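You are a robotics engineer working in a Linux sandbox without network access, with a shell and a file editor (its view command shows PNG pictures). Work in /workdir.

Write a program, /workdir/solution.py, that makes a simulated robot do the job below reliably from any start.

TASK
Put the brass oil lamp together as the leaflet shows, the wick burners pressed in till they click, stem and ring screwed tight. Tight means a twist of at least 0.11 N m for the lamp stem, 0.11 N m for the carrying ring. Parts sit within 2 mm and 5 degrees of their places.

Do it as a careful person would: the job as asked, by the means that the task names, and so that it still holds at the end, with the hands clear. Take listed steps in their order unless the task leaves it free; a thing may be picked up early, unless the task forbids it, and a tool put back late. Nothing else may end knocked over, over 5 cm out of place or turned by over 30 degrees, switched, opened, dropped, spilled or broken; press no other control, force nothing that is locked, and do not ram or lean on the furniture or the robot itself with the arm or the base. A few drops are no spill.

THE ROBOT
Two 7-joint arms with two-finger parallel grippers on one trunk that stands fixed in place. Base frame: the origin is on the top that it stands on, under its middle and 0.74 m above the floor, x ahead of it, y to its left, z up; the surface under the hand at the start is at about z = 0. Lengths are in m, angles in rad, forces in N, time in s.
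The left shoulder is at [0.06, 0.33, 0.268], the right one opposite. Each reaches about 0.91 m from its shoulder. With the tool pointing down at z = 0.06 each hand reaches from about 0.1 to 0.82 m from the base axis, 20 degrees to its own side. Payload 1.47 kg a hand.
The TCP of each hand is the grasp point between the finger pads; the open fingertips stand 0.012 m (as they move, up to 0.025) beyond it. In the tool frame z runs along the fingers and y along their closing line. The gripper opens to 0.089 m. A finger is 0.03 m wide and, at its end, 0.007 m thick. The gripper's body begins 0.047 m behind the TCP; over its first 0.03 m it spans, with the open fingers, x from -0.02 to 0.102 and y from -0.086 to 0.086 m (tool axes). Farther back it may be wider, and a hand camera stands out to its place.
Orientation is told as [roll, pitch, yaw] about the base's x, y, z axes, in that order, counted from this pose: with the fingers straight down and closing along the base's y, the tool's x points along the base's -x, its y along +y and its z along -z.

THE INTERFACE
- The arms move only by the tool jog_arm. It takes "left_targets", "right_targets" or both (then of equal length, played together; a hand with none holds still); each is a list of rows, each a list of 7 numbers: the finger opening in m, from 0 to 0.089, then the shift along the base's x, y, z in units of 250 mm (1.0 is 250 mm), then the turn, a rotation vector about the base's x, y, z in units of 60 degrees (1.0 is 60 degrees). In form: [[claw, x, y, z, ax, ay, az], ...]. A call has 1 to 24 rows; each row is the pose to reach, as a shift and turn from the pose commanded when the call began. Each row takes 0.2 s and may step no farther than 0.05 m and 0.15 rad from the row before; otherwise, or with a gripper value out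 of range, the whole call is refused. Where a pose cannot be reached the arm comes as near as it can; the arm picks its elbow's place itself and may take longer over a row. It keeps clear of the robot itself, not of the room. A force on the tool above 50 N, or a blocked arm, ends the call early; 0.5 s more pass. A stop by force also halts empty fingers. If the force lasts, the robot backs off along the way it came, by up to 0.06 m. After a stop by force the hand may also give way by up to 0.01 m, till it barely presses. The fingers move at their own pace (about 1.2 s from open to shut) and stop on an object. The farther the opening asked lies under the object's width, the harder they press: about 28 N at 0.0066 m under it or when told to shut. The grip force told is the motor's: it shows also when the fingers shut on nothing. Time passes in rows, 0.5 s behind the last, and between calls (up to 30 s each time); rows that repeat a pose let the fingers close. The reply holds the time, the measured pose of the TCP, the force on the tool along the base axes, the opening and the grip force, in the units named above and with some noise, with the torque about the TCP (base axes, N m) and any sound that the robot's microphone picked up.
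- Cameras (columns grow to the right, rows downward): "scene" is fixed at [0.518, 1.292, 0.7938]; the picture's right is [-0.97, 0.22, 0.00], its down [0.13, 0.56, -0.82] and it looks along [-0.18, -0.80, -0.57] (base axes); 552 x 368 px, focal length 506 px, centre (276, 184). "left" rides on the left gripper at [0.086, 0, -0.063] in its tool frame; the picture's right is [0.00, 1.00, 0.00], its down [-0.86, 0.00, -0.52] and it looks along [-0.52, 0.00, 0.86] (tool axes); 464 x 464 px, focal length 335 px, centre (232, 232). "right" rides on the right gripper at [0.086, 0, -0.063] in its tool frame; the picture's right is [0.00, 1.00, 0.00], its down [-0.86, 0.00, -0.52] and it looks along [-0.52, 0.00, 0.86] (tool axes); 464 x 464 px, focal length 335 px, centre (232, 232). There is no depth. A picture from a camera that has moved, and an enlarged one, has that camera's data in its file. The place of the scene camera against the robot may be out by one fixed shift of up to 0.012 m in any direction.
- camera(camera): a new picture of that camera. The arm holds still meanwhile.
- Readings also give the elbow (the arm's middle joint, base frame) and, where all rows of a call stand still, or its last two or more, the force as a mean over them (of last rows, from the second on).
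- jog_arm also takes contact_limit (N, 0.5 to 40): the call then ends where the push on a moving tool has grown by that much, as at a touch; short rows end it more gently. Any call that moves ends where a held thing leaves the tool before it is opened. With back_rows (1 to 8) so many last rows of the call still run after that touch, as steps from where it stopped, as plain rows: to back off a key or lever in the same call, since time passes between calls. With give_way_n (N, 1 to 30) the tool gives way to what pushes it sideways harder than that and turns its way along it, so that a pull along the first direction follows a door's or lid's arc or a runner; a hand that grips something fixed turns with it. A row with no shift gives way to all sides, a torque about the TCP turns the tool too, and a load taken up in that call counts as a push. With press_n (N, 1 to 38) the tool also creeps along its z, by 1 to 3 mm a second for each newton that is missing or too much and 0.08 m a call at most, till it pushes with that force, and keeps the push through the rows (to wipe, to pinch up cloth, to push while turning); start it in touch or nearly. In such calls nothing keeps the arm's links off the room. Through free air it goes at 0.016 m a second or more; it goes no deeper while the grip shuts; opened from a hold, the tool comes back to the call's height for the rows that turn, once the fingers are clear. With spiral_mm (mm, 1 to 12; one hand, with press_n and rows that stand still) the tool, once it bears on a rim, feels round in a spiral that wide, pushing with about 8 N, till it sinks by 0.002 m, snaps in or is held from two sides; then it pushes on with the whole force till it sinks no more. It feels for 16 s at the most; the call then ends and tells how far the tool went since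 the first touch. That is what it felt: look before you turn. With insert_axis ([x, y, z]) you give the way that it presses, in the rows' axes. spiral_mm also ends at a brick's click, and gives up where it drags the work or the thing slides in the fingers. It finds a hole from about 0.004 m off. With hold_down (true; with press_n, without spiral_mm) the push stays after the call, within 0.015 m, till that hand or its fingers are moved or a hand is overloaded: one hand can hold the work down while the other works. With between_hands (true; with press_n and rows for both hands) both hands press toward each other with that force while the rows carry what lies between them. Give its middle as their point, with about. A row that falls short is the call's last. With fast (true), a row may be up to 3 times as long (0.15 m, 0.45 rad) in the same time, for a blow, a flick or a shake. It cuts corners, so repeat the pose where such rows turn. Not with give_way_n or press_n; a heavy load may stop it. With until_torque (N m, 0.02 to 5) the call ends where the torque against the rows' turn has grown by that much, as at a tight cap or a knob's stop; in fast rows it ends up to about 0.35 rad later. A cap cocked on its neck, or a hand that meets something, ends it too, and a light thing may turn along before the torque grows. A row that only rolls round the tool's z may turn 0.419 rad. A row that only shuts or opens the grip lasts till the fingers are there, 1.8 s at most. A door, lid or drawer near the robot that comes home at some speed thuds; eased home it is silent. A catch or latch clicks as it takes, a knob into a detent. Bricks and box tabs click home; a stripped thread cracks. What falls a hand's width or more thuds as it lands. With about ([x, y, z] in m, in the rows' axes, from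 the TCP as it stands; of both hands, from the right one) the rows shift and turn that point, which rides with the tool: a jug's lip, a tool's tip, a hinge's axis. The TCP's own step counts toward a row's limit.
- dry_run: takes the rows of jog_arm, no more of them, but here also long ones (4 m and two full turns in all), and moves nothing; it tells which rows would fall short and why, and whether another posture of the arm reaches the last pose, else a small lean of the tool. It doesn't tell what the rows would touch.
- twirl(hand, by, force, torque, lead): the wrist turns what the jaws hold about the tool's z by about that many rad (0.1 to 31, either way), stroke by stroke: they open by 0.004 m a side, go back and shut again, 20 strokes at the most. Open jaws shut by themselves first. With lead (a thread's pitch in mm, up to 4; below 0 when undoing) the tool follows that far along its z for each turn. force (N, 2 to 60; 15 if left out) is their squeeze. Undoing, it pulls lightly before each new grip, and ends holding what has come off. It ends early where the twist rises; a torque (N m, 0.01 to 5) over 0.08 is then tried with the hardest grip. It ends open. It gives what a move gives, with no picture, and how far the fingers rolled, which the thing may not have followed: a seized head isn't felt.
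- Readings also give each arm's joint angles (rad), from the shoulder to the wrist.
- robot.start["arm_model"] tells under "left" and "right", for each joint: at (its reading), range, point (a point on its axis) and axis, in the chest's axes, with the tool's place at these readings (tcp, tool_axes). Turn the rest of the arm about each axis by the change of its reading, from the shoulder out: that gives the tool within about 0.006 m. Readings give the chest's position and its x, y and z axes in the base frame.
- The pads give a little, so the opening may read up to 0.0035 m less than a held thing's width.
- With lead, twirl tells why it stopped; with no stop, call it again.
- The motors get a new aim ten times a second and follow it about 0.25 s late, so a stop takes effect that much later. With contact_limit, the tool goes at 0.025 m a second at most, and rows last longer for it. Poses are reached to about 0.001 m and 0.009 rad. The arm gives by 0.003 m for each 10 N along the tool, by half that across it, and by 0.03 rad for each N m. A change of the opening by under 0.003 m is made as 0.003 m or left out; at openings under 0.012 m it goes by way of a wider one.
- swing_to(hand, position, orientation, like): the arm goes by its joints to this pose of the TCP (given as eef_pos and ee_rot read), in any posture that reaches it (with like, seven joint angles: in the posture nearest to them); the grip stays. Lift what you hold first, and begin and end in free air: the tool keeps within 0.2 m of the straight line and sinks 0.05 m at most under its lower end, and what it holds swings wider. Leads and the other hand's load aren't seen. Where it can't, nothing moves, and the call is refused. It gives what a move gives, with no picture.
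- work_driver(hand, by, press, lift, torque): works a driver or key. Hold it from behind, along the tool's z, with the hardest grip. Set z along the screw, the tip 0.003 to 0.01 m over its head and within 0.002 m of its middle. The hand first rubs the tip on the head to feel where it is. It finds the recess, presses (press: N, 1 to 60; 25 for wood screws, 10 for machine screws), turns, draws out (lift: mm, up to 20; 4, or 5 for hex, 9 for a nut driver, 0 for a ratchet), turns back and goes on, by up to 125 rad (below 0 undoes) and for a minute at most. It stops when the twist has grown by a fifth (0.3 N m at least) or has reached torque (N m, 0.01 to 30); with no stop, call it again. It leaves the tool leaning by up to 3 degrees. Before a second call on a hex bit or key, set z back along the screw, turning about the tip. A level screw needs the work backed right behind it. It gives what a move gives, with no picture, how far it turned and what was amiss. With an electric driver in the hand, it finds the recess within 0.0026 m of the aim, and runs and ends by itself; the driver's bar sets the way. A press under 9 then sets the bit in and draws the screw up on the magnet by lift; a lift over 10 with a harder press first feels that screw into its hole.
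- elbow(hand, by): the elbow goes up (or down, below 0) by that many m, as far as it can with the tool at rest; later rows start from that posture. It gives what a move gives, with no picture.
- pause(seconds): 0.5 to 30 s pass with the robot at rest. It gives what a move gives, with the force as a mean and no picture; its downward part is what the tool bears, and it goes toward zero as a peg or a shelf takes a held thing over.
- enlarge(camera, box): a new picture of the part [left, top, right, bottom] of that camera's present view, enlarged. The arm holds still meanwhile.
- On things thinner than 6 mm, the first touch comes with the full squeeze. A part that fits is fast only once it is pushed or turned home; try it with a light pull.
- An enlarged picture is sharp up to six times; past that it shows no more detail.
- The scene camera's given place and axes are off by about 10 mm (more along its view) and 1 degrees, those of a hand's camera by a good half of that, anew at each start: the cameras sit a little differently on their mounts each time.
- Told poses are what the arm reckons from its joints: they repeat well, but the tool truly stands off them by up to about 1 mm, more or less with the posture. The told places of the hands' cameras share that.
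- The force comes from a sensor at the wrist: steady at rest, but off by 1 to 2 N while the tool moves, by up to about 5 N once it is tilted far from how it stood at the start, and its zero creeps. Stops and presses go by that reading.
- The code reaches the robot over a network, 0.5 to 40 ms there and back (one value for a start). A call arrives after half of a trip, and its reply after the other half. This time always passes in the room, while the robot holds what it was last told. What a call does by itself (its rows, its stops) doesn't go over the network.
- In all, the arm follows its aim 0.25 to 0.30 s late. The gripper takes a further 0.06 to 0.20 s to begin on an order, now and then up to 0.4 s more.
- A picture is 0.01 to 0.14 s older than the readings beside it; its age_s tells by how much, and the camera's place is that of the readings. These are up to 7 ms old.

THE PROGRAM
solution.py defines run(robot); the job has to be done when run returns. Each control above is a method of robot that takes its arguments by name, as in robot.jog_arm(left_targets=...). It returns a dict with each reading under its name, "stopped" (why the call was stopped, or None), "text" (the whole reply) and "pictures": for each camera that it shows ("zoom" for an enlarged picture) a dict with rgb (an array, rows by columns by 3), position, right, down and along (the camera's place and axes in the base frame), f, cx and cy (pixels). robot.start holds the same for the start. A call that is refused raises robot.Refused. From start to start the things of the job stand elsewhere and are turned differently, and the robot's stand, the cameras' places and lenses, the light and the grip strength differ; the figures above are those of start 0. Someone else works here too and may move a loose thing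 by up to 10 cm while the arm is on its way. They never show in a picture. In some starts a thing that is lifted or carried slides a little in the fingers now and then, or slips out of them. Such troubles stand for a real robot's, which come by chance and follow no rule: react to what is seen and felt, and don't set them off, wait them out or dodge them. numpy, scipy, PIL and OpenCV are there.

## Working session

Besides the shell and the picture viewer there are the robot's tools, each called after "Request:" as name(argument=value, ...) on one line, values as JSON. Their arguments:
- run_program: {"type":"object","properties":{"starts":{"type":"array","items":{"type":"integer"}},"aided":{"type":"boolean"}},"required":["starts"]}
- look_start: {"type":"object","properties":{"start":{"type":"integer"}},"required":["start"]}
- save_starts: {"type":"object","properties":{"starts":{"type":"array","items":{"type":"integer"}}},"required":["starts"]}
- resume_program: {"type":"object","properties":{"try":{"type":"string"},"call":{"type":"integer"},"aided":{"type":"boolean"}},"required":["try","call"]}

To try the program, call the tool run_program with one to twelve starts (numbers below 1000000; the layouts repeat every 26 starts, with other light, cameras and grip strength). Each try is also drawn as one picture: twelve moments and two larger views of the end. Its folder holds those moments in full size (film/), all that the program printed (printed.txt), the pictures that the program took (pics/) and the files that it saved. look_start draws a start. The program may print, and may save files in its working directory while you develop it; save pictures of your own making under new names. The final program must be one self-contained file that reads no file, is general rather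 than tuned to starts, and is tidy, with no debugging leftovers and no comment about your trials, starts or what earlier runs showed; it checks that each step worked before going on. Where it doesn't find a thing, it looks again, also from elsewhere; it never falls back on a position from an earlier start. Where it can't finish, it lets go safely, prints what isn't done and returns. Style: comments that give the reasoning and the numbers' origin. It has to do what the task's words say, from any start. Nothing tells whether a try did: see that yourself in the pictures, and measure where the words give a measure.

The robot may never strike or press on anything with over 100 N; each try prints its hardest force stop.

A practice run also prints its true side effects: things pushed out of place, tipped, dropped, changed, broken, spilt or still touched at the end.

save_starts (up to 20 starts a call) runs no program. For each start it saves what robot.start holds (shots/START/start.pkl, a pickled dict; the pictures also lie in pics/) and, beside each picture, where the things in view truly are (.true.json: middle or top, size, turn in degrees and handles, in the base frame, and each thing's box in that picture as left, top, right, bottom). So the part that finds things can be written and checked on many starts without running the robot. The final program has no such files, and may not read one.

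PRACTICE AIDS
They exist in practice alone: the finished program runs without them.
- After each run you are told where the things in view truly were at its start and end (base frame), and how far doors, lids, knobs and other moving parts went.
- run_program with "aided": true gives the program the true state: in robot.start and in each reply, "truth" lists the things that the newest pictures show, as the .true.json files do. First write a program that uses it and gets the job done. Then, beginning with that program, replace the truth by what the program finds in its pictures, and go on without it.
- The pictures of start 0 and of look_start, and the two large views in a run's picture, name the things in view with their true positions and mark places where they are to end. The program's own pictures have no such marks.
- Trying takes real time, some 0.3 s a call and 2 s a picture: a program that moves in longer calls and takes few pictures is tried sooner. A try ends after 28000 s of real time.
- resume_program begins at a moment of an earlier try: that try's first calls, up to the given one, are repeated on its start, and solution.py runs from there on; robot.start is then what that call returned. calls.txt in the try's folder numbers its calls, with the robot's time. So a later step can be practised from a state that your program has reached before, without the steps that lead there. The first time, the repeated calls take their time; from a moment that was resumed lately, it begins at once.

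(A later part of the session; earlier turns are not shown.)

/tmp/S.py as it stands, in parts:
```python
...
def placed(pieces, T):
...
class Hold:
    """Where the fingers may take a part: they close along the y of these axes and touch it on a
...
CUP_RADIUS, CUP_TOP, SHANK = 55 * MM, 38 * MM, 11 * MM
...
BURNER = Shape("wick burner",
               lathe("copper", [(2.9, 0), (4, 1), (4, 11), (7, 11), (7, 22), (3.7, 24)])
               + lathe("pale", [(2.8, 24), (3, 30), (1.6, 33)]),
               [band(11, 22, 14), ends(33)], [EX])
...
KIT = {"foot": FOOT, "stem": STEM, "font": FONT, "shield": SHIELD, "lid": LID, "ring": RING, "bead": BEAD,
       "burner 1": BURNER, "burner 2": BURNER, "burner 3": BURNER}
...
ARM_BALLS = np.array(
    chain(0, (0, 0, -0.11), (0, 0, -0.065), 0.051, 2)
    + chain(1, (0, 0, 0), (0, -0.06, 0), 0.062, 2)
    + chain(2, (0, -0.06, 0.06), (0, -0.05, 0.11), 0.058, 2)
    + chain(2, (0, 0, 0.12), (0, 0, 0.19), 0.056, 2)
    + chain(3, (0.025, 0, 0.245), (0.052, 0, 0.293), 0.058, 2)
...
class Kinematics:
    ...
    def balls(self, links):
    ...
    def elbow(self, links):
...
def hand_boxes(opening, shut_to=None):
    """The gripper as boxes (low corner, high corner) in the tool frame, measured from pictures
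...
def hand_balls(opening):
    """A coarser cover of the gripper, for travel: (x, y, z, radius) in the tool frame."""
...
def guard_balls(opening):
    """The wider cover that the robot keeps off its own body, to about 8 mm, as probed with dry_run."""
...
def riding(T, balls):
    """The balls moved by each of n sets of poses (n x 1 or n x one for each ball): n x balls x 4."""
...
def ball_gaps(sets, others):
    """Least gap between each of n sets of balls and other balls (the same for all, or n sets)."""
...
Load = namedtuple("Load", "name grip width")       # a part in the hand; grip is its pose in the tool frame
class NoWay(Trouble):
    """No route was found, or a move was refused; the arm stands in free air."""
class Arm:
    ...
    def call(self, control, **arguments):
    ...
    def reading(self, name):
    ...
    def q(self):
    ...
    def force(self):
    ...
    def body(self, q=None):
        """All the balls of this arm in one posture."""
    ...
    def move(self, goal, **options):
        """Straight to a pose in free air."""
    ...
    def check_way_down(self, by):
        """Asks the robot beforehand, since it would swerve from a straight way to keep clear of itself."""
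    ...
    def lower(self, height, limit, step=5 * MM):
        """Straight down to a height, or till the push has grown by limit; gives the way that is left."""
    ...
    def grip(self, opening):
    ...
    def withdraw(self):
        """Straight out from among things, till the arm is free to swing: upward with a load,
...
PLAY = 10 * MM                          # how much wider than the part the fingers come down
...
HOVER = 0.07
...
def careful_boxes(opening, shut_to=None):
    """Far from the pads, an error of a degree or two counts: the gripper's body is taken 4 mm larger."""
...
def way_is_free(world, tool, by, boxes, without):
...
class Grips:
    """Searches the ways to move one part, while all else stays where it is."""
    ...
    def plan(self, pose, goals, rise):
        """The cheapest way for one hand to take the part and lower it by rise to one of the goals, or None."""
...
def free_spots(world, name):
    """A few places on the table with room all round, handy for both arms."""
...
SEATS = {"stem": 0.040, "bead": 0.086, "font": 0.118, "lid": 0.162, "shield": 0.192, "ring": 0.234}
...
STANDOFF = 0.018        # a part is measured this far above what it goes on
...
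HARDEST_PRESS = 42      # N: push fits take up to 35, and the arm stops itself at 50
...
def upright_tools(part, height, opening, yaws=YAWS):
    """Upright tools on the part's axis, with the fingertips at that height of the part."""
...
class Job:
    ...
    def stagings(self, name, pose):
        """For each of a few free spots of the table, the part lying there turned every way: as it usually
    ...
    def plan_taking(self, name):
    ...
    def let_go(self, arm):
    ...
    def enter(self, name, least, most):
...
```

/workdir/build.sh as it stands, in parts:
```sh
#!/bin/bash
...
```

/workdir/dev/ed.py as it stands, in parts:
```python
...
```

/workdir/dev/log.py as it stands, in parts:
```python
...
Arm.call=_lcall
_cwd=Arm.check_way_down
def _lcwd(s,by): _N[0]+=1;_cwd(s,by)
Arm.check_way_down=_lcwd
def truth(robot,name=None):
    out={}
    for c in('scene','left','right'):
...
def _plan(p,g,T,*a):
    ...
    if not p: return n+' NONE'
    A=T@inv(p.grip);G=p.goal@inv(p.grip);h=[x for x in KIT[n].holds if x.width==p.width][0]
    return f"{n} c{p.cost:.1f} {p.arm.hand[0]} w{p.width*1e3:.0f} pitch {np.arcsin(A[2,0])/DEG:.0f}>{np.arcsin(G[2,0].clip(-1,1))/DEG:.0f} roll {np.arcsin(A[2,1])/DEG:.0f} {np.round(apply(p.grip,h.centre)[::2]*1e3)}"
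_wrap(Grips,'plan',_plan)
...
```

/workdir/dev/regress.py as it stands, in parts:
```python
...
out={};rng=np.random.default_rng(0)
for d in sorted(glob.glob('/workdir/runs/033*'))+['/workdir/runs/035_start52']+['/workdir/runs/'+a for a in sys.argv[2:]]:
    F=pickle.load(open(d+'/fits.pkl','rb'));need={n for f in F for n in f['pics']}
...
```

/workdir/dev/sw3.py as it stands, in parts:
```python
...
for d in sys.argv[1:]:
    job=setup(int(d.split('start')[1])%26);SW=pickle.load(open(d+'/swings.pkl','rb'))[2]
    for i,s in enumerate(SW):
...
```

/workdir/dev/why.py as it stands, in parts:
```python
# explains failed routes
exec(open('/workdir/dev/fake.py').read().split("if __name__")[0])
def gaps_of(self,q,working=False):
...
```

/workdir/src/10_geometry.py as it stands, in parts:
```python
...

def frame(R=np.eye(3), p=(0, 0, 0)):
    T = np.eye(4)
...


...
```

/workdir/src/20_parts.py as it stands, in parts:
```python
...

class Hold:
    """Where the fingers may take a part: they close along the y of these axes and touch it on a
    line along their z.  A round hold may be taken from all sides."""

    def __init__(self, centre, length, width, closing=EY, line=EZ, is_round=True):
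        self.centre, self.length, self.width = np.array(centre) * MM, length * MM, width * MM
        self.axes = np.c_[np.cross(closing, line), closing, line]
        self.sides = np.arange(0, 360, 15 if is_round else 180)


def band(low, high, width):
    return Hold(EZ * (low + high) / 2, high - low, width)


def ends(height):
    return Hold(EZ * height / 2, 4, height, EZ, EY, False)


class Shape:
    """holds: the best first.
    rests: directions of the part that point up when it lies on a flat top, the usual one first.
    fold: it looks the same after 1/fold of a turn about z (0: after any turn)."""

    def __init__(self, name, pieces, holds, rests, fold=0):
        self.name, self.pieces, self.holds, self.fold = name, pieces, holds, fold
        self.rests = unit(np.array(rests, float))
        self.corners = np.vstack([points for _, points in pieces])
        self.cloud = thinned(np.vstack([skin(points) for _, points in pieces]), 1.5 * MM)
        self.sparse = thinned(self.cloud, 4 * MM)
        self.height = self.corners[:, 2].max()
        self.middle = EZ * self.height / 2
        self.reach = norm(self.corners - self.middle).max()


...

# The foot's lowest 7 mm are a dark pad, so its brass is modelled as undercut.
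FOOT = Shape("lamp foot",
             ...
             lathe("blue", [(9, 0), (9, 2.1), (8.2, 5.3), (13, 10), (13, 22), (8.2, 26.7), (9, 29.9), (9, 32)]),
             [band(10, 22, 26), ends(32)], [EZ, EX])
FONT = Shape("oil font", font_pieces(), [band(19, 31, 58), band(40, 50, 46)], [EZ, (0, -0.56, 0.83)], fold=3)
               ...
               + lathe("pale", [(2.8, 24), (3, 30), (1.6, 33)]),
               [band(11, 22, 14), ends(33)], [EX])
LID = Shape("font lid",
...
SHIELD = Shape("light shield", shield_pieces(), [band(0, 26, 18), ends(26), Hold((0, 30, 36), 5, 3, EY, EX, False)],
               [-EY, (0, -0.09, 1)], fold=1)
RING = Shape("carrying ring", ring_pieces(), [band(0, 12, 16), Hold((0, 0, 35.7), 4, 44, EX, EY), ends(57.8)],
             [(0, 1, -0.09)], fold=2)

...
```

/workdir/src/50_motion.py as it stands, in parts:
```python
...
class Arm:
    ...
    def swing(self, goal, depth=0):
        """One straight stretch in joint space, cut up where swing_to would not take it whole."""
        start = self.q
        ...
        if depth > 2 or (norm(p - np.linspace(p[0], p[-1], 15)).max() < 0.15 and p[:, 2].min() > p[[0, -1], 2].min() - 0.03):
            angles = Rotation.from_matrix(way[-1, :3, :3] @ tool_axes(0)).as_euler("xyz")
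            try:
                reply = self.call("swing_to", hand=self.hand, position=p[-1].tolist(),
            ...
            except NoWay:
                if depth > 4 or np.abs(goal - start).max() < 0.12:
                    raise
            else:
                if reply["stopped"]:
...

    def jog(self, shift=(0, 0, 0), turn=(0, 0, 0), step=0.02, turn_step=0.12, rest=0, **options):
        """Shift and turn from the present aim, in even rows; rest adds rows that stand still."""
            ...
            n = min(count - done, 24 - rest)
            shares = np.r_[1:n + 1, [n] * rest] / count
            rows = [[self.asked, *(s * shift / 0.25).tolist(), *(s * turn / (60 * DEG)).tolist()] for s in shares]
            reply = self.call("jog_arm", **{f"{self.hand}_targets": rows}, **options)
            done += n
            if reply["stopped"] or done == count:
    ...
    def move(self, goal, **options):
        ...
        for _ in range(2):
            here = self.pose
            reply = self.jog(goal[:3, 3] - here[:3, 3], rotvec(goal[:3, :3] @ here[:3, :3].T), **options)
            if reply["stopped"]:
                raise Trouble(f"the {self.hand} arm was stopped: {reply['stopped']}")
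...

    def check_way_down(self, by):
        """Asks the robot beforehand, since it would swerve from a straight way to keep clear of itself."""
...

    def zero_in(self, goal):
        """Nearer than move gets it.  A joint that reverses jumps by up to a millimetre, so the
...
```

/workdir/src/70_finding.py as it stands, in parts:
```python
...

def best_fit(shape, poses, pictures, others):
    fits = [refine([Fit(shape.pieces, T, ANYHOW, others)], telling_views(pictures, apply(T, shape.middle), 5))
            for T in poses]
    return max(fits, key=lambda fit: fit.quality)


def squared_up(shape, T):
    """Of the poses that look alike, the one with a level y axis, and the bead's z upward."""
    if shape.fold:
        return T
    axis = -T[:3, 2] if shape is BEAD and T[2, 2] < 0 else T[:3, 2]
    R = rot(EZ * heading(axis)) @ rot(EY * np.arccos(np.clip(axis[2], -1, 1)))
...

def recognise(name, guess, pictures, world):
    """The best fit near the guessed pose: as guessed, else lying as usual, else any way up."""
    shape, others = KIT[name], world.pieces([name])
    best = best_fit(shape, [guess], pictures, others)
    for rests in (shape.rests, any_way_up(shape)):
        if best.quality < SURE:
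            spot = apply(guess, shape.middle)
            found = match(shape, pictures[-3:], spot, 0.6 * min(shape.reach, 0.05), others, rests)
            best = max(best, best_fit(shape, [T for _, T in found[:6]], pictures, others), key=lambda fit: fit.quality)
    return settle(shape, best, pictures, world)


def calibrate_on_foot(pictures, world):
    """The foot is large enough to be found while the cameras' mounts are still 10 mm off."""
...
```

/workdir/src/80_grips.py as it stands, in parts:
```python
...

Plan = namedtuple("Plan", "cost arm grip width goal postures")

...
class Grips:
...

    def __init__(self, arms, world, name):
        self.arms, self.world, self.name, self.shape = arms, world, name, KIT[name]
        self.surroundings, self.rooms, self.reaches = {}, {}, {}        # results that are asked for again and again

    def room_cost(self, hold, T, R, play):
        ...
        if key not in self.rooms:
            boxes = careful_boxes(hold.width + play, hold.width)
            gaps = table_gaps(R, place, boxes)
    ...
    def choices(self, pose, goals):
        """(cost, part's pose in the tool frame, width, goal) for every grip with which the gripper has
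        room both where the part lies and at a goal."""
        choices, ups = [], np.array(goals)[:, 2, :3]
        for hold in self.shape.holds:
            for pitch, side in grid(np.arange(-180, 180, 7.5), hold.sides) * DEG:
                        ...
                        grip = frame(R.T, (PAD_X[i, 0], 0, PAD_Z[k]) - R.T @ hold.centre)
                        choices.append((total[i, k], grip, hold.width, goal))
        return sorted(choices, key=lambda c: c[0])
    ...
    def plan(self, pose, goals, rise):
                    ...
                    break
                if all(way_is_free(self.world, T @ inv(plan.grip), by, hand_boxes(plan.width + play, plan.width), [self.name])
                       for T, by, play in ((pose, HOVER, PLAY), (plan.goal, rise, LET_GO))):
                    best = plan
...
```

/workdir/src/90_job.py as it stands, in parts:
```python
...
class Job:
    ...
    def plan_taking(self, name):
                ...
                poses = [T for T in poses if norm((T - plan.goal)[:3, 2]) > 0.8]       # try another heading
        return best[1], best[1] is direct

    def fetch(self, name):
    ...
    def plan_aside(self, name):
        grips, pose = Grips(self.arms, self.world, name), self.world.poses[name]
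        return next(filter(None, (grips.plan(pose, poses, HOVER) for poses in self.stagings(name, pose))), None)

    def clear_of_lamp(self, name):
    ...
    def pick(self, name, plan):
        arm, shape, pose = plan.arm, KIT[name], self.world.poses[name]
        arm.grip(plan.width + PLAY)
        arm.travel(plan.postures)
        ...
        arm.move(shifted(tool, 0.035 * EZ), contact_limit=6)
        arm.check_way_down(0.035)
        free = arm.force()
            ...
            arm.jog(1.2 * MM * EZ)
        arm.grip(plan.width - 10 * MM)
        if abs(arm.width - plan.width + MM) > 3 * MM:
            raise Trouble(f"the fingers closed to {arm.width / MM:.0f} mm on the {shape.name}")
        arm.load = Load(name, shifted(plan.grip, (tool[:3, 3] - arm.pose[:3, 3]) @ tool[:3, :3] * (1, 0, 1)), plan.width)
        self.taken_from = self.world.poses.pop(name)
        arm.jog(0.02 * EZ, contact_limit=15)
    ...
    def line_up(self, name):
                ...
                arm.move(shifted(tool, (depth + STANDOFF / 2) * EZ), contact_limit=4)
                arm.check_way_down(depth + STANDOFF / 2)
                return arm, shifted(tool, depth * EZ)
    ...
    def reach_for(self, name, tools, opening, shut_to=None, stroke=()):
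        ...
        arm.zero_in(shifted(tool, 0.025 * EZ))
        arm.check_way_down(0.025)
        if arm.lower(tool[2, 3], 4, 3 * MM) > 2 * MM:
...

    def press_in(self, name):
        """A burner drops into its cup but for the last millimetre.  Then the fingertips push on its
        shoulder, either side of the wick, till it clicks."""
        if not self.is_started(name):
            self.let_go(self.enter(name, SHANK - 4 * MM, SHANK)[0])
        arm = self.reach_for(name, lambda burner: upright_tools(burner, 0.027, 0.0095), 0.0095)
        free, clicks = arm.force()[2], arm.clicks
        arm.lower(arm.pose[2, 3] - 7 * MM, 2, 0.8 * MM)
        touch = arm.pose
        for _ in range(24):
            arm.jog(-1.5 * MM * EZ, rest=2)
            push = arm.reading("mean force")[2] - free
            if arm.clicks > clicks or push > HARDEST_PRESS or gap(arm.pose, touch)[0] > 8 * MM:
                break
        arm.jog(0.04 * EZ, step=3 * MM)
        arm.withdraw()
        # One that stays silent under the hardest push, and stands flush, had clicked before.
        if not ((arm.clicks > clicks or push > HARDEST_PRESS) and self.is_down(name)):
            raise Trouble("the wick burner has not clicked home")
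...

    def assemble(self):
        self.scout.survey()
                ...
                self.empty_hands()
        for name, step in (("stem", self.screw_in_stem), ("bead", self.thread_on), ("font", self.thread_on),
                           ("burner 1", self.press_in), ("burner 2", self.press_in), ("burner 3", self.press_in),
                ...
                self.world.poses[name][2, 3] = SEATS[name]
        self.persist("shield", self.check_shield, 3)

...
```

```bash
cd /workdir && cat /tmp/s1.txt /tmp/bash_jobs.1000/a195bb03852d/stdout | sed 's/0\././g; s/_start/ /; s/boards2//'; export OMP_NUM_THREADS=1 OPENBLAS_NUM_THREADS=1; cat dev/fake.py | cut -c1-260
```

```text
033 52  st.97 fo.93 sh.95 li.99 ri.99 be.92 bu.86/.62 bu.85/.75 bu.82/.71
033 53  st.90 fo.94 sh.92 li1.00 ri.98 be.93 bu.83/.79 bu.78/.73 bu.66/.57
033 55  st.96 fo.95 sh.89 li.98 ri.96 be.91 bu.85/.72 bu.78/.69 bu.82/.75
033 56  st.96 fo.94 sh.92 li.98 ri.97 be.90 bu.90/.79 bu.75/.69 bu.82/.82
033 59  st.87 fo.95 sh.95 li.99 ri.98 be.91 bu.87/.86 bu.89/.78 bu.72/.75
033 61  st.89 fo.94 sh.87 li.97 ri.99 be.95 bu.84/.73 bu.81/.78 bu.75/.68
033 64  st.94 fo.94 sh.97 li1.00 ri.99 be.92 bu.92/.84 bu.86/.77 bu.77/.61
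033 68  st.91 fo.95 sh.95 li1.00 ri.95 be.91 bu.86/.77 bu.84/.81 bu.82/.78
025 10  st.92 fo.96 sh.95 li1.00 ri.97 be.92 bu.84/.76 bu.78/.74 bu.72/.71
025 13  st.85 fo.93 sh.88 li.99 ri.96 be.94 bu.76/.79 bu.76/.73 bu.75/.75
025 17  st.94 fo.90 sh.98 li.98 ri.97 be.91 bu.86/.83 bu.83/.79 bu.81/.81
025 18  st.97 fo.94 sh.97 li1.00 ri.98 be.87 bu.86/.79 bu.83/.76 bu.77/.73
026 19  st.97 fo.96 sh.93 li1.00 ri.70 be.94 bu.89/.86 bu.83/.82 bu.78/.66
026 20  st.93 fo.90 sh.98 li.99 ri.98 be.87 bu.82/.79 bu.81/.75 bu.80/.72
026 21  st.89 fo.91 sh.94 li1.00 ri.99 be.98 bu.88/.86 bu.85/.84 bu.80(ERR 0 -1.0)/.79
026 22  st.98 fo.90 sh.94 li.99 ri.96 be.79 bu.84/.88 bu.83(ERR 1 -1.0)/.82 bu.69/.67
026 23  st.91 fo.94 sh.97 li1.00 ri.99 be.90 bu.89/.82 bu.82/.80 bu.81/.65
026 24  st.91 fo.96 sh.93 li1.00 ri.62 be.89 bu.86/.79 bu.85/.77 bu.81/.69
026 25  st.97 fo.96 sh.99 li1.00 ri.97 be.89 bu.88/.68 bu.80/.83 bu.78/.72
023 11  st.97 fo.90 sh.97 li1.00 ri.98 be.89 bu.86/.81 bu.80(ERR 1 -1.0)/.78 bu.66/.70
023 14  st.93 fo.91 sh.92 li1.00 ri.98 be.94 bu.83/.81 bu.83/.72 bu.76/.66
023 15  st.91 fo.93 sh.96 li.99 ri.99 be.92 bu.86/.75 bu.82/.77 bu.82/.85
023 2  st.89 fo.94 sh.95 li.97 ri.97 be.84 bu.81/.76 bu.75/.73 bu.75(ERR 2 -1.0)/.69
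023 5  st.81 fo.94 sh.97 li1.00 ri.99 be.81 bu.91/.84 bu.84/.78 bu.83/.83
023 6  st.93 fo.96 sh.95 li1.00 ri.99 be.94 bu.85/.80 bu.82/.78 bu.77/.73
025 8  st.92 fo.97 sh.95 li1.00 ri.99 be.90 bu.87/.78 bu.84/.77 bu.80/.78
033 52  st.97 fo.93 sh.95 li.99 ri.99 be.92 bu.86/.62 bu.85/.75 bu.82/.71
033 53  st.90 fo.94 sh.92 li1.00 ri.98 be.93 bu.83/.79 bu.78/.73 bu.66/.57
033 55  st.96 fo.95 sh.89 li.98 ri.96 be.91 bu.85/.72 bu.78/.69 bu.82/.75
033 56  st.96 fo.94 sh.92 li.98 ri.97 be.90 bu.90/.79 bu.75/.69 bu.82/.82
033 59  st.87 fo.95 sh.95 li.99 ri.98 be.91 bu.87/.86 bu.89/.78 bu.72/.75
033 61  st.89 fo.94 sh.87 li.97 ri.99 be.95 bu.84/.73 bu.81/.78 bu.75/.68
033 64  st.94 fo.94 sh.97 li1.00 ri.99 be.92 bu.92/.84 bu.86/.77 bu.77/.61
033 68  st.91 fo.95 sh.95 li1.00 ri.95 be.91 bu.86/.77 bu.84/.81 bu.82/.78
025 10  st.92 fo.96 sh.95 li1.00 ri.97 be.92 bu.84/.76 bu.78/.74 bu.72/.71
025 13  st.85 fo.93 sh.88 li.99 ri.96 be.94 bu.76/.79 bu.76/.73 bu.75/.75
025 17  st.94 fo.90 sh.98 li.98 ri.97 be.91 bu.86/.83 bu.83/.79 bu.81/.81
025 18  st.97 fo.94 sh.97 li1.00 ri.98 be.87 bu.86/.79 bu.83/.76 bu.77/.73
# kinematic fake robot: planning only. usage: fake.py [-v] LAYOUT[:seed] ...
import glob,pickle,sys,time,types,traceback
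_src=''.join(open(f).read() for f in sorted(glob.glob('/workdir/src/*.py')))
exec(compile(_src,'/tmp/S.py','exec'));open('/tmp/S.py','w').write(_src)
np.set_printoptions(precision=2,suppress=True,linewidth=200)
LAY=pickle.load(open('/workdir/dev/layouts.pkl','rb'));V='-v' in sys.argv
class Robot:
    class Refused(Exception): pass
    def __init__(s,L):
        s.start=dict(L['start']);s.n=0;s.block={h:0 for h in HANDS};s.turns=0;s.swings=0;s.push=0
        s.kin={h:Kinematics(s.start['arm_model'][h],np.array(s.start['chest position'])) for h in HANDS}
        s.q={h:np.array(s.start[h+'_joint angles']) if L['q'] is None else L['q'][i] for i,h in enumerate(HANDS)};s.w={h:OPEN for h in HANDS}
        s.start.update(s.reply())
    def reply(s,**k):
        r=dict(stopped=None,heard=None);s.n+=1
        for h in HANDS:
            T=s.kin[h].tool_pose(s.q[h])[0]
            r.update({h+'_joint angles':s.q[h],h+'_eef_pos':T[:3,3],h+'_ee_rot':Rotation.from_matrix(T[:3,:3]@tool_axes(0)).as_euler('xyz'),h+'_grip_width':s.w[h],h+'_mean force':np.zeros(3),h+'_ft_force':np.zeros(3),h+'_moment':np.zeros(3),h+'_finger_force':0
        r.update(k);return r
    def dry_run(s,**a): return dict(text='')
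    def pause(s,seconds): return s.reply()
    def swing_to(s,hand,position,orientation,like): s.q[hand]=np.array(like);s.swings+=1;return s.reply()
    def jog_arm(s,**a):
        h='left' if 'left_targets' in a else 'right';k=s.kin[h];T0=k.tool_pose(s.q[h])[0];rows=a[h+'_targets']
        for r in rows[::-1][::3][::-1]:
            G=shifted(turned(T0,np.array(r[4:])*60*DEG,T0[:3,3]+np.array(a.get('about',(0,0,0)))),np.array(r[1:4])*.25)
            if norm(np.array(r[4:]))>0.9 and abs(T0[2,2])>.99 and abs(r[6])>.9:
                q=s.q[h].copy();q[6]+=np.sign(k.jacobian(k.links(q))[0,5,6])*rotvec(G[:3,:3]@k.tool_pose(q)[0,:3,:3].T)[2]
            else: q=s.q[h]
            s.q[h]=np.clip(k.solve(G,q,25)[0][0],k.low,k.high)
        w=rows[-1][0]
        if w<s.w[h]-1e-4: w=max(w,0.008 if w==0 and not s.block[h] else s.block[h])
        elif w>s.w[h]+1e-4 and s.w[h]==s.block[h]: s.block[h]=0
        s.w[h]=w
        if 'until_torque' in a: s.turns+=1;return s.reply(stopped='torque' if s.turns%3==0 else None)
        return s.reply(heard='click' if len(rows)==3 and rows[1]==rows[2] else None)
def note(*a):
    NOTES.append(' '.join(map(str,a)))
    if V: _print('   ',*a,flush=True)
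_print=print
def print(*a): note('!!',*a)
class Pic:
    def __init__(s,arm): s.camera=s.told=arm.pose@arm.camera;s.arm=arm
    def shows(s,c,p): return np.ones(len(p))
def snap(arm,points=None,margin=0): return Pic(arm)
def refine(fits,pictures,*a,**k):
    for f in fits: f.quality,f.spread,f.support=1,0,{p:100 for p in pictures}
    return fits[0]
def recognise(name,guess,pictures,world): return refine([Fit(KIT[name].pieces,guess,None)],pictures)
_pick=Job.pick
def _fpick(self,name,plan):
    A=self.world.poses[name]@inv(plan.grip);G=plan.goal@inv(plan.grip)
    if plan.cost>4.5 or V or plan.goal[2,3]<0.035: note(f"{name}{' STAGE' if plan.goal[2,3]<0.035 else ''} c{plan.cost:.1f} {plan.arm.hand[0]} w{plan.width*1e3:.0f} p{np.arcsin(A[2,0])/DEG:.0f}>{np.arcsin(G[2,0].clip(-1,1))/DEG:.0f} r{np.arcsin(A[2,1])/DEG:.0f
    plan.arm.grip(plan.width+PLAY);plan.arm.robot.block[plan.arm.hand]=plan.width-MM;return _pick(self,name,plan)
Job.pick=_fpick
def _twist(self,p): self._tw=getattr(self,'_tw',0)+0.02;return self._tw
Arm.twist=_twist
_vp=viewing_postures;_look=look;BEST=[]
def viewing_postures(*a):
    r=_vp(*a);BEST.extend(x[0] for x in r);return r
def look(*a,**k):
    BEST.clear();r=_look(*a,**k);LOOKS.append(min(BEST))
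    if min(BEST)>7.5: note(f'look{min(BEST):.0f}@{CUR[0]}')
    return r
_mount=Job.persist;CUR=['']
def _fmount(self,name,*a): CUR[0]=name;_mount(self,name,a[0],ATTEMPTS)
Job.persist=_fmount
_inspect=Job.inspect
def _finspect(self,name,*a):
    h=_inspect(self,name,*a);self.world.poses[name]=shifted(self.world.poses[name],-h*EZ);return 0
Job.inspect=_finspect
ATTEMPTS=3
_route=Arm.route;_wp=Arm.waypoint;RS=[0,0,0]
def _fwp(s,*a): RS[0]+=1;return _wp(s,*a)
def _froute(s,*a,**k):
    try: return _route(s,*a,**k)
    except NoWay: RS[1+bool(k)]+=1;raise
Arm.route=_froute;Arm.waypoint=_fwp
def setup(s,seed=0):
    L=LAY[s];job=Job(Robot(L));w=job.world
    w.poses={k:v.copy() for k,v in L['poses'].items()};w.leaflet,w.boards,w.top,w.wall=L['leaflet'],L['boards'],L['top'],L['wall']
    f=L['furniture'];w.furniture=np.vstack([w.stand_points,f[cKDTree(w.stand_points).query(f)[0]>0.006]])
    for n,T in w.poses.items():
        sh=KIT[n];T=squared_up(sh,T);m=apply(T,sh.middle)
        for rest in sh.rests:
            spins=np.arange(sh.fold)*2*np.pi/sh.fold if sh.fold else [heading(T[2,:3])-heading(rest)]
            t=min((least_turn(T[:3,:3]@rot(EZ*x)@rest,EZ) for x in spins),key=norm);F=turned(T,t,m);d=apply(F,sh.corners)[:,2].min()-support_height(w,m)
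            if norm(t)<(14 if sh is BURNER or sh is BEAD else 6)*DEG and abs(d)<4*MM: T=shifted(F,-d*EZ)
        w.poses[n]=T
    rng=np.random.default_rng(seed*100+s)
    for n in rng.permutation(list(KIT)) if seed else []:
        others=cKDTree(np.vstack([w.furniture]+[apply(T,KIT[k].sparse) for k,T in w.poses.items() if k!=n])[:,:2])
        for _ in range(30*(n!='stem')*(apply(w.poses[n],KIT[n].corners)[:,2].min()<0.002)):
            T=shifted(turned(w.poses[n],EZ*rng.normal(0,.4),w.poses[n][:3,3]),level(rng.random()*7)*rng.uniform(.04,.1));P=apply(T,KIT[n].sparse)
            if others.query(P[:,:2])[0].min()>0.012 and on_plan(w.top,P).min()>0 and (n!='foot' or min(norm(T[:3,3]-b) for b in w.bases+[0*EZ])>0.14): w.poses[n]=T;break
    for a in job.arms: a.choose_parkings()
    job.scout.survey=lambda:None
    return job
NOTES=[];LOOKS=[]
if __name__=='__main__':
  for arg in [a for a in sys.argv[1:] if a[0]!='-']:
    NOTES.clear();RS[:]=0,0,0;LOOKS.clear();t0=time.time();job=setup(*map(int,arg.split(':')))
    try: job.assemble();job.stand_clear();r='ok'
    except Trouble as e: r='FAIL'
    except Exception: r='CRASH '+traceback.format_exc()[-600:]
    _print(f"{arg} {r} {time.time()-t0:.0f}s sw{job.arms[0].robot.swings} {RS}",'; '.join(dict.fromkeys(NOTES)) if not V else '',flush=True)
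```

```bash
cd /workdir && export OMP_NUM_THREADS=1 OPENBLAS_NUM_THREADS=1 && python3 - <<'EOF'
exec(open('dev/ed.py').read())
sub('70',('def best_fit(','def squared_up'),'''def best_fit(shape, poses, pictures, others):
    """A burner's outline is much the same either way round, so the colours inside it count too."""
    def merit(fit):
        colours = [p.shows(colour, points.mean(0)) for p in fit.support for colour, points in placed(shape.pieces, fit.pose)]
        return fit.quality + 0.3 * np.mean(colours or [0])

    return max((refine([Fit(shape.pieces, T, ANYHOW, others)], telling_views(pictures, apply(T, shape.middle), 5))
                for T in poses), key=merit)


''',('def recognise(','def calibrate_on_foot'),'''def recognise(name, guess, pictures, world):
    """The best fit near the guessed pose: as guessed or end for end, else lying as usual, else any way up."""
    shape, others = KIT[name], world.pieces([name])
    spot = apply(guess, shape.middle)
    best = best_fit(shape, [guess, turned(guess, np.pi * EZ, spot)], pictures, others)
    for rests in (shape.rests, any_way_up(shape)):
        if best.quality < SURE:
            found = match(shape, pictures[-3:], spot, 0.6 * min(shape.reach, 0.05), others, rests)
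            best = best_fit(shape, [best.pose] + [T for _, T in found[:6]], pictures, others)
    return settle(shape, best, pictures, world)


''')
sub('dev/fake.py',"    f=L['furniture'];","    B=w.boards[0][1];w.wall=(B[:3,0],apply(B,BOARDS_TO_WALL*EX)@B[:3,0])\n    f=L['furniture'];")
sub('dev/log.py',"    f=L['furniture'];","    B=w.boards[0][1];w.wall=(B[:3,0],apply(B,BOARDS_TO_WALL*EX)@B[:3,0])\n    f=L['furniture'];")
EOF
cat > /tmp/a.py <<'EOF'
exec(open('/workdir/dev/fake.py').read().split("if __name__")[0])
job=setup(12);R=job.arms[0].robot
def terms(a,q):
    links,link=a.kin.links(q),ARM_BALLS[:,0];arm,T=a.kin.balls(links),links[:,7]@a.kin.tool
    hand,guard=riding(T[:,None],hand_balls(a.width)),riding(T[:,None],guard_balls(a.width));ob=a.other.body()
    return np.round(1e3*np.array([ball_gaps(np.concatenate([arm[:,link>=2],hand],1),ob),ball_gaps(guard,ob),ball_gaps(arm[:,(link>=2)&(link<5)],POST),ball_gaps(arm[:,link>=5],POST),ball_gaps(guard,POST),ball_gaps(guard,job.world.columns),ball_gaps(guard,arm[:,(link==1)|(link==2)]),ball_gaps(arm[:,link>=5],arm[:,link<=2]),ball_gaps(guard,arm[:,(link==3)|(link==4)])])[:,0]),np.round(T[0,:3,3]*1e3),np.round(T[0,:3,2],2),np.round(a.kin.elbow(links)[0]*1e3),np.round(links[0,5,:3]@np.r_[a.kin.points[5],1]*1e3)
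_print('other oguard post<5 post>=5 gpost col gself wristself gfore | tcp z elbow wrist')
for d in sorted(glob.glob('/workdir/runs/033*')):
  _,_,SW=pickle.load(open(d+'/swings.pkl','rb'));seen=[]
  for s in SW:
    if s['q1'] is None and np.abs(s['like']-s['q0']).max()<.2 and all(norm(s['like']-x)>.2 for x in seen):
        seen.append(s['like']);a=job.arms[HANDS.index(s['hand'])];R.q[a.other.hand]=s['oq'];R.w[a.hand]=s['w'];a.readings.update(R.reply())
        _print(d[-2:],s['n'],s['hand'][0],'ok ',*terms(a,s['q0']));_print('        bad',*terms(a,s['like']))
EOF
python3 /tmp/a.py | sed 's/\. / /g; s/ \+/ /g'; grep ":: plan burner 3" runs/033_start64/log.txt | sort | uniq -c | sort -rn | head
```

```text
other oguard post<5 post>=5 gpost col gself wristself gfore | tcp z elbow wrist
52 342 l ok [ 42 240 224 470 479 214 155 199 118.] [262 507 404.] [-0.1 -0.01 -1 ] [-93 464 485.] [210 509 657.]
 bad [ 40 271 221 470 481 208 148 197 112.] [209 543 408.] [ 0 -0 -1.] [-138 468 443.] [134 536 655.]
64 452 r ok [ 33 22 200 62 86 20 308 164 213.] [ 79 225 101.] [-0.03 0.76 -0.65] [ 216 -215 495.] [154 61 287.]
 bad [ 24 14 176 46 87 10 322 165 214.] [ 72 238 99.] [ 0.02 0.79 -0.61] [ 198 -202 499.] [130 68 285.]
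64 467 r ok [ 26 16 146 57 97 10 330 174 214.] [ 97 235 112.] [ 0.07 0.8 -0.59] [ 138 -204 527.] [123 72 310.]
 bad [ 24 14 134 46 87 10 336 177 214.] [ 72 238 99.] [ 0.02 0.79 -0.61] [ 136 -192 521.] [108 80 301.]
64 483 r ok [ 26 14 225 63 97 10 312 146 207.] [ 98 231 97.] [ 0.08 0.73 -0.68] [ 330 -249 365.] [152 33 254.]
 bad [ 24 14 224 46 87 10 313 141 207.] [ 72 237 99.] [ 0.02 0.79 -0.61] [ 337 -244 335.] [143 31 238.]
64 533 l ok [217 314 302 84 99 26 7 116 127.] [ 90 221 110.] [-0.04 0.67 -0.74] [297 400 435.] [144 101 332.]
 bad [232 329 287 62 97 9 -4 109 120.] [ 72 239 100.] [ 0.01 0.71 -0.71] [316 377 412.] [122 102 313.]
64 598 r ok [ 13 -1 83 80 114 1 378 163 183.] [104 239 108.] [ 0.07 0.68 -0.73] [ 33 -177 522.] [121 20 245.]
 bad [ 8 -4 63 59 97 9 374 162 175.] [ 72 239 100.] [ 0.01 0.71 -0.71] [ 18 -167 514.] [107 18 229.]
64 626 r ok [ 22 7 212 86 119 1 326 168 213.] [121 238 104.] [ 0.13 0.67 -0.73] [ 252 -226 471.] [163 59 286.]
 bad [ 8 -4 210 63 97 9 322 166 213.] [ 72 239 100.] [ 0.01 0.71 -0.71] [ 260 -215 456.] [145 62 274.]
64 664 r ok [ 24 14 146 40 86 12 327 170 214.] [ 76 236 102.] [ 0.07 0.79 -0.61] [ 153 -199 519.] [113 70 297.]
 bad [ 24 14 147 46 87 10 331 173 214.] [ 72 238 99.] [ 0.02 0.79 -0.61] [ 154 -195 516.] [115 77 297.]
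64 667 l ok [ 56 256 226 426 447 231 183 187 146.] [357 402 361.] [-0.07 0.24 -0.97] [-33 434 531.] [302 361 610.]
 bad [ 47 270 216 438 470 236 196 184 154.] [368 425 331.] [-0.14 0.26 -0.95] [-19 403 546.] [328 369 580.]
      9   :: plan burner 3 c3.2 l w14 pitch 0>-90 roll 0 [12. 21.] [2s]
      9   :: plan burner 3 c3.2 l w14 pitch 0>-90 roll 0 [12. 21.] [0s]
      9   :: plan burner 3 c3.1 l w14 pitch 0>-90 roll 0 [12. 21.] [0s]
      7   :: plan burner 3 NONE [0s]
      4   :: plan burner 3 c7.8 l w33 pitch 45>45 roll 0 [-10.  22.] [0s]
      4   :: plan burner 3 c6.8 r w33 pitch 53>52 roll 0 [-12.  21.] [0s]
      3   :: plan burner 3 c8.0 r w33 pitch 45>45 roll 0 [-10.  22.] [0s]
      3   :: plan burner 3 c7.7 l w33 pitch 45>45 roll 0 [-10.  22.] [0s]
      3   :: plan burner 3 c5.9 r w33 pitch 53>52 roll 0 [-12.  21.] [0s]
      3   :: plan burner 3 NONE [1s]
```

```bash
cd /workdir && export OMP_NUM_THREADS=1 OPENBLAS_NUM_THREADS=1 && python3 - <<'EOF'
exec(open('dev/ed.py').read())
sub('20',('class Hold:','class Shape:'),'''class Hold:
    """Where the fingers may take a part: they close along the y of these axes and touch it on a
    line along their z.  A round hold may be taken from all sides.  Where the part turns between
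    the closing fingers, they come as near as least."""

    def __init__(self, centre, length, width, closing=EY, line=EZ, is_round=True, least=None):
        self.centre, self.length, self.width = np.array(centre) * MM, length * MM, width * MM
        self.least = (least or width) * MM
        self.axes = np.c_[np.cross(closing, line), closing, line]
        self.sides = np.arange(0, 360, 15 if is_round else 180)


def band(low, high, width):
    return Hold(EZ * (low + high) / 2, high - low, width)


def ends(height):
    return Hold(EZ * height / 2, 4, height, EZ, EY, False)


def level_hold(centre, width, up, angle, least=None):
    """On a part that lies with its axis level: the fingers close at that angle to the axis."""
    closing = rot(up * angle * DEG) @ EZ
    return Hold(centre, 6, width, closing, np.cross(up, closing), False, least)


def askew(height, width, end_width, up):
    """Slanted holds on a lying round part."""
    return [level_hold(EZ * height / 2, max(width + 3, height * np.cos(a * DEG) + end_width * np.sin(a * DEG)), up, side * a, width)
            for a in (22, 45, 68) for side in (-1, 1)]


''','''    """holds: the best first.
''','''    """holds: the best first.  pinches: rougher ones, good only for getting it out of a corner.
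''','''holds, rests, fold=0):
        self.name, self.pieces, self.holds, self.fold = name, pieces, holds, fold''','''holds, rests, fold=0, pinches=()):
        self.name, self.pieces, self.holds, self.fold, self.pinches = name, pieces, holds, fold, pinches''',
'[band(10, 22, 26), ends(32)], [EZ, EX])','[band(10, 22, 26), ends(32)], [EZ, EX], pinches=askew(32, 26, 18, EX))',
'[band(11, 22, 14), ends(33)], [EX])','[band(11, 22, 14), ends(33)], [EX], pinches=askew(33, 14, 7, EX))',
'[-EY, (0, -0.09, 1)], fold=1)','[-EY, (0, -0.09, 1)], fold=1, pinches=askew(26, 18, 18, EY))',
'[(0, 1, -0.09)], fold=2)','[(0, 1, -0.09)], fold=2, pinches=ring_pinches())',
'''# The foot's lowest''','''def ring_pinches():
    """Across the loop, and on its wire with a corner of the pads."""
    return ([level_hold(35.7 * EZ, 44, EY, a) for a in (-68, -45, 45, 68)]
            + [level_hold(35.7 * EZ + rot(EY * a * DEG) @ EZ * 16.6, 11, EY, a, 8) for a in range(-120, 121, 30)])


# The foot's lowest''')
sub('80','"cost arm grip width goal postures"','"cost arm grip hold goal postures"',
'''    def __init__(self, arms, world, name):
        self.arms, self.world, self.name, self.shape = arms, world, name, KIT[name]
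''','''    def __init__(self, arms, world, name, rough=False):
        self.arms, self.world, self.name, self.shape = arms, world, name, KIT[name]
        self.holds = self.shape.pinches if rough else self.shape.holds
''','careful_boxes(hold.width + play, hold.width)','careful_boxes(hold.width + play, hold.least)',
"tool frame, width, goal)","tool frame, hold, goal)",'for hold in self.shape.holds:','for hold in self.holds:',
'grip, hold.width, goal))','grip, hold, goal))',
'''                if all(way_is_free(self.world, T @ inv(plan.grip), by, hand_boxes(plan.width + play, plan.width), [self.name])
''','''                width, least = plan.hold.width, plan.hold.least
                if all(way_is_free(self.world, T @ inv(plan.grip), by, hand_boxes(width + play, least), [self.name])
''')
sub('90','''        return best[1], best[1] is direct
''','''        rough = best[0] > 5.5 and self.plan_pinching(name)
        if rough and rough.cost + 1.5 < best[0]:
            return rough, False
        return best[1], best[1] is direct

    def plan_pinching(self, name):
        """For a part in a tight corner: any pinch that takes it to a free spot, just as it lies."""
        grips, pose = Grips(self.arms, self.world, name, rough=True), self.world.poses[name]
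        lying = list(resting_poses(KIT[name], [pose[2, :3]]))[::2]
        plans = [grips.plan(pose, [shifted(T, spot) for T in lying], HOVER) for spot in free_spots(self.world, name)]
        return min(filter(None, plans), key=lambda plan: plan.cost, default=None)
''',
'''        return next(filter(None, (grips.plan(pose, poses, HOVER) for poses in self.stagings(name, pose))), None)
''','''        return next(filter(None, (grips.plan(pose, poses, HOVER) for poses in self.stagings(name, pose))), None)
''',
'''        arm, shape, pose = plan.arm, KIT[name], self.world.poses[name]
        arm.grip(plan.width + PLAY)''','''        arm, hold, shape, pose = plan.arm, plan.hold, KIT[name], self.world.poses[name]
        arm.grip(hold.width + PLAY)''',
'arm.check_way_down(0.035)','arm.check_way(tool)',
'''        arm.grip(plan.width - 10 * MM)
        if abs(arm.width - plan.width + MM) > 3 * MM:''','''        arm.grip(hold.least - 10 * MM)
        if not hold.least - 4 * MM < arm.width < hold.width + 2 * MM:''',
'''        arm.load = Load(name, shifted(plan.grip, (tool[:3, 3] - arm.pose[:3, 3]) @ tool[:3, :3] * (1, 0, 1)), plan.width)
''','''        grip = shifted(plan.grip, (tool[:3, 3] - arm.pose[:3, 3]) @ tool[:3, :3] * (1, 0, 1))
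        arm.load = Load(name, grip, np.clip(arm.width + MM, hold.least, hold.width))
''','arm.check_way_down(depth + STANDOFF / 2)','arm.check_way(tool)','arm.check_way_down(0.025)','arm.check_way(tool)',
('    def press_in(','        # One that stays silent'),'''    def press_in(self, name):
        """A burner drops into its cup but for the last millimetre.  Then the shut fingertips push on its top
        till it clicks.  The arm sags sideways as the push grows, so each step also yields that way."""
        if not self.is_started(name):
            self.let_go(self.enter(name, SHANK - 4 * MM, SHANK)[0])
        arm = self.reach_for(name, lambda burner: upright_tools(burner, BURNER.height + 4 * MM, 0), 0)
        free, clicks = arm.force(), arm.clicks
        arm.lower(arm.pose[2, 3] - 8 * MM, 2, 0.8 * MM)
        touch, push, way = arm.pose, np.zeros(3), np.zeros(3)
        while arm.clicks == clicks and push[2] < HARDEST_PRESS and gap(arm.pose, touch)[0] < 6 * MM and norm(way) < 0.05:
            step = 0.2 * MM * push * (1, 1, 0) - 1.5 * MM * EZ        # some 2 N more
            arm.jog(step, rest=2)
            push, way = arm.reading("mean force") - free, way + step
        arm.jog(-way, step=3 * MM)
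        arm.jog(0.02 * EZ)
        arm.grip(0.02)
        arm.withdraw()
''','push > HARDEST_PRESS) and','push[2] >= HARDEST_PRESS) and')
sub('50',('    def check_way_down','    def zero_in'),'''    def check_way(self, goal):
        """Asks the robot beforehand, since it would swerve from a straight way to keep clear of itself."""
        rows = self.rows(*self.way_to(goal), np.linspace(0, 1, 5)[1:])
        if "fall short" in self.robot.dry_run(**rows)["text"]:
            raise NoWay(f"the {self.hand} arm cannot go straight there")

''',
'''    def jog(self, shift''','''    def way_to(self, goal):
        here = self.pose
        return goal[:3, 3] - here[:3, 3], rotvec(goal[:3, :3] @ here[:3, :3].T)

    def rows(self, shift, turn, shares):
        return {f"{self.hand}_targets": [[self.asked, *(s * shift / 0.25).tolist(), *(s * turn / (60 * DEG)).tolist()]
                                         for s in shares]}

    def jog(self, shift''',
('            shares = np.r_[1:n + 1','            done += n'),'''            reply = self.call("jog_arm", **self.rows(shift, turn, np.r_[1:n + 1, [n] * rest] / count), **options)
''',
'''            here = self.pose
            reply = self.jog(goal[:3, 3] - here[:3, 3], rotvec(goal[:3, :3] @ here[:3, :3].T), **options)
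''','''            reply = self.jog(*self.way_to(goal), **options)
''',
'''        """One straight stretch in joint space, cut up where swing_to would not take it whole."""''','''        """One straight stretch in joint space, cut up where swing_to would not take it whole.  It keeps
        farther off the robot's body than jog_arm does, so a short piece that it refuses is jogged."""''',
'''            angles = Rotation.from_matrix(way[-1, :3, :3] @ tool_axes(0)).as_euler("xyz")
''','''            angles = roll_pitch_yaw(way[-1, :3, :3] @ tool_axes(0))
''',
'''                if depth > 4 or np.abs(goal - start).max() < 0.12:
                    raise
''','''                if np.abs(goal - start).max() < 0.12:
                    self.check_way(way[-1])
                    return self.move(way[-1], contact_limit=6)
                if depth > 6:
                    raise
''')
sub('10','''def frame(R''','''def roll_pitch_yaw(R):
    """Also where the pitch is a right angle, and only the difference of the other two is fixed."""
    yaw = np.arctan2(R[1, 0], R[0, 0])
    rest = rot(-yaw * EZ) @ R
    return np.array([np.arctan2(-rest[1, 2], rest[1, 1]), np.arctan2(-rest[2, 0], rest[0, 0]), yaw])


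def frame(R''')
sub('dev/log.py','_cwd=Arm.check_way_down','_cwd=Arm.check_way','Arm.check_way_down=_lcwd','Arm.check_way=_lcwd',"h=[x for x in KIT[n].holds if x.width==p.width][0]","h=p.hold","w{p.width*1e3:.0f}","w{h.width*1e3:.0f}/{h.least*1e3:.0f}",
"def _lcwd(s,by): _N[0]+=1;_cwd(s,by)","""def _lcwd(s,by):
    _N[0]+=1
    try: _cwd(s,by)
    except NoWay: dbg(f'#{_N[0]} dry_run FALLS SHORT',np.round(by[:3,3]*1e3));raise""")
s=open('dev/fake.py').read().replace('plan.width-MM','plan.hold.least-MM').replace('plan.width','plan.hold.width');open('dev/fake.py','w').write(s)
EOF
./build.sh && python3 dev/undef.py; sed -n 68,135p src/10_geometry.py; grep -E "CHECKPOINT|>>" runs/033_start53/log.txt | head -12;  grep -E "CHECKPOINT|>>" runs/033_start56/log.txt | tail -n +8 | head -12
```

```text
unused globals {'CUP_TOP', 'run', 'CUP_RADIUS'}
unused methods []
unused attrs set()

def apply(T, points):
    return np.asarray(points) @ T[:3, :3].T + T[:3, 3]


def shifted(T, by):
    return frame(T[:3, :3], T[:3, 3] + by)


def turned(T, vector, about):
    R = rot(vector)
    return frame(R, about - R @ about) @ T


def gap(A, B):
    """Distance and angle between two poses."""
    return norm(A[:3, 3] - B[:3, 3]), norm(rotvec(B[:3, :3] @ A[:3, :3].T))


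def least_turn(a, b):
    """Rotation vector that takes the unit vector a to b."""
    axis = np.cross(a, b)
    if norm(axis) < 1e-9:
        axis = np.cross(a, EX if abs(a[0]) < 0.9 else EY)
    return unit(axis) * np.arccos(np.clip(a @ b, -1, 1))


def lean(T):
    """Angle between a pose's z axis and the vertical."""
    return np.arccos(np.clip(T[2, 2], -1, 1))


def heading(v):
    return np.arctan2(v[1], v[0])


def wrap(angle, period=2 * np.pi):
    return (angle + period / 2) % period - period / 2


def level(yaw):
    return np.array([np.cos(yaw), np.sin(yaw), 0.0])


def tool_axes(yaw, pitch=0.0):
    """Fingers down, the camera looking toward yaw; a pitch above 0 raises the camera."""
    return rot(EZ * yaw) @ rot(EY * pitch) @ np.diag([-1.0, 1.0, -1.0])


def thinned(points, cell):
    """One point for each grid cell."""
    cells = np.floor(points / cell).astype(np.int64) @ [1 << 40, 1 << 20, 1]
    return points[np.unique(cells, return_index=True)[1]]


def inside(points, low, high):
    """The points that lie in a box."""
    for i in (1, 2, 0):
        points = points[(points[:, i] > low[i]) & (points[:, i] < high[i])]
    return points


def grid(*axes):
    return np.stack(np.meshgrid(*axes, indexing="ij"), -1).reshape(-1, len(axes))


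CHECKPOINT before clear_of_lamp font 67
CHECKPOINT before clear_of_lamp burner 3 92
CHECKPOINT before thread_on bead 219
CHECKPOINT before thread_on font 298
CHECKPOINT before press_in burner 1 346
>> burner 1: the fingers closed to 23 mm on the wick burner
CHECKPOINT freed 365
>> burner 1: there is no way to take the wick burner
CHECKPOINT freed 377
>> burner 1: there is no way to take the wick burner
CHECKPOINT freed 381
>> burner 1: there is no way to take the wick burner
CHECKPOINT before press_in burner 3 430
>> burner 3: the right arm was stopped: stopped (right hand): the held thing left the tool; the commanded pose is now the measured one
CHECKPOINT freed 451
CHECKPOINT before thread_on lid 511
CHECKPOINT before set_shield shield 565
CHECKPOINT before screw_on_ring ring 602
>> ring: there is no way to take the carrying ring
CHECKPOINT freed 607
>> ring: there is no way to take the carrying ring
CHECKPOINT freed 611
>> ring: the fingers closed to 11 mm on the carrying ring
CHECKPOINT freed 629
```

```bash
cd /workdir && export OMP_NUM_THREADS=1 OPENBLAS_NUM_THREADS=1 && cat > dev/res.py <<'EOF'
# generic resume: /tmp/resume.txt lines "RUN CALL [last step name]"; continues the job from that checkpoint
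@guarded
def run(robot):
    C=[l.split(None,2) for l in open('/workdir/dev/resume.txt').read().strip().split('\n')]
    def diff(c):
        r=_pk.load(open(f'/workdir/runs/{c[0]}/state_{c[1]}.pkl','rb'))['readings']
        return sum(norm(np.subtract(r[h+'_joint angles'],robot.start[h+'_joint angles'])) for h in HANDS)
    c=min(C,key=diff);dbg('resuming',c,diff(c));job=restore(robot,f'{c[0]}/state_{c[1]}.pkl')
    for name,step in job.steps():
        if name in job.built: continue
        job.mount(name,step)
        if c[2:]==[name]: return
    job.persist("shield",job.check_shield,3);job.stand_clear()
EOF
python3 - <<'EOF'
exec(open('dev/ed.py').read())
sub('90',('        for name, step in (("stem"','        self.persist("shield", self.check'),'''        for name, step in self.steps():
            self.mount(name, step)
''','''    def assemble(self):''','''    def steps(self):
        return [("stem", self.screw_in_stem), ("bead", self.thread_on), ("font", self.thread_on),
                ("burner 1", self.press_in), ("burner 2", self.press_in), ("burner 3", self.press_in),
                ("lid", self.thread_on), ("shield", self.set_shield), ("ring", self.screw_on_ring)]

    def mount(self, name, step):
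        self.persist(name, step)
        self.built.append(name)
        if name in SEATS:              # known better from the parts' sizes than from pictures
            self.world.poses[name][2, 3] = SEATS[name]

    def assemble(self):''')
EOF
cat > dev/resume.txt <<'EOF'
033_start53 377 burner 1
033_start56 602
033_start64 437 burner 3
EOF
./build.sh dev/log.py dev/full.py dev/res.py
cat > dev/corner.py <<'EOF'
# corner.py NAME N [seed]: part put close to a base/post/board; plan_taking result
exec(open('/workdir/dev/fake.py').read().split("if __name__")[0])
name=sys.argv[1];rng=np.random.default_rng(int(sys.argv[3]) if sys.argv[3:] else 0);sh=KIT[name];out=[]
for k in range(int(sys.argv[2])):
    if k%6==0: s=rng.integers(26);job=setup(s);w=job.world;others=cKDTree(np.vstack([w.furniture[w.furniture[:,2]<.05]]+[apply(T,KIT[n].sparse) for n,T in w.poses.items() if n!=name])[:,:2])
    while True:
        T=shifted(turned(next(resting_poses(sh,sh.rests[:1])),EZ*rng.random()*7,np.zeros(3)),np.r_[rng.uniform(0,.7),rng.uniform(-.45,.6),0]);P=apply(T,sh.sparse);d,i=others.query(P[:,:2])
        if 0.003<d.min()<0.018 and on_plan(w.top,P).min()>0 and min(norm(T[:3,3]-b) for b in w.bases)<.65 and (k%2 or min(norm(T[:3,3]-b) for b in w.bases)<.13): break
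    w.poses[name]=T;t0=time.time();plan,direct=job.plan_taking(name);m=apply(T,sh.middle)
    o=f"{plan.cost:.1f}{'d' if direct else 'p' if plan.hold in sh.pinches else 's'}" if plan else 'NONE'
    out.append(o+(f"(L{s} {m[0]:.3f},{m[1]:.3f} r{min(norm((m-b)[:2]) for b in w.bases)*1e3:.0f} gap{d.min()*1e3:.0f})" if not plan or plan.cost>7 else ''))
_print(name,*out)
EOF
(for n in "burner 1" ring bead; do python3 dev/corner.py "$n" 30; done > /tmp/corner.txt 2>&1 &)
```

```text
(no output)
```

Request:
resume_program(try="033_start53", call=377)

```text
start 53: the program ran to its end; ended at 1164 s after 387 calls; force stops 0; side effects: none; picture: runs/036_start53/film.png
truly, at the start (base frame, m): lamp foot middle [0.17, 0.163, 0.026], turned -2.0 degrees; oil font middle [0.301, -0.076, 0.025], turned -86.0 degrees; font lid middle [0.294, 0.295, 0.015], turned 162.0 degrees; light shield middle [0.276, 0.493, 0.025], turned 53.0 degrees; lamp stem middle [0.21, 0.485, 0.113], turned -90.0 degrees; wick burner middle [0.062, -0.134, 0.007], turned -151.0 degrees; leaflet middle [0.465, 0.278, 0.133], turned -93.0 degrees
truly, at the end (base frame, m): lamp foot middle [0.17, 0.163, 0.026], turned -2.0 degrees; glazed bead middle [0.171, 0.163, 0.102], turned 145.0 degrees; oil font middle [0.166, 0.176, 0.143], turned -164.0 degrees; font lid middle [0.294, 0.295, 0.015], turned 162.0 degrees; light shield middle [0.276, 0.493, 0.025], turned 53.0 degrees; lamp stem middle [0.17, 0.163, 0.143], turned 179.0 degrees; wick burner middle [0.479, -0.081, 0.007], turned -120.0 degrees; wick burner middle [0.057, -0.242, 0.007], turned 57.0 degrees
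burner 1: the left arm cannot go there
burner 1: the left arm cannot go there
burner 1: the left arm cannot go there
burner 1: the right arm fell short by 3 mm
burner 1: the right arm cannot go there
burner 1: the right arm fell short by 3 mm
burner 1: the right arm cannot go there
burner 1: the right arm cannot go there
burner 1: the left arm fell short by 11 mm
burner 1: the right arm cannot go there
FAILED ravel
    self.go(postures[-1])
    ~~~~~~~^^^^^^^^^^^^^^
  File "solution.py", line 773, in go
    raise NoWay(f"the {self.hand} arm cannot go there")
<run_path>.NoWay: the right arm cannot go there
```

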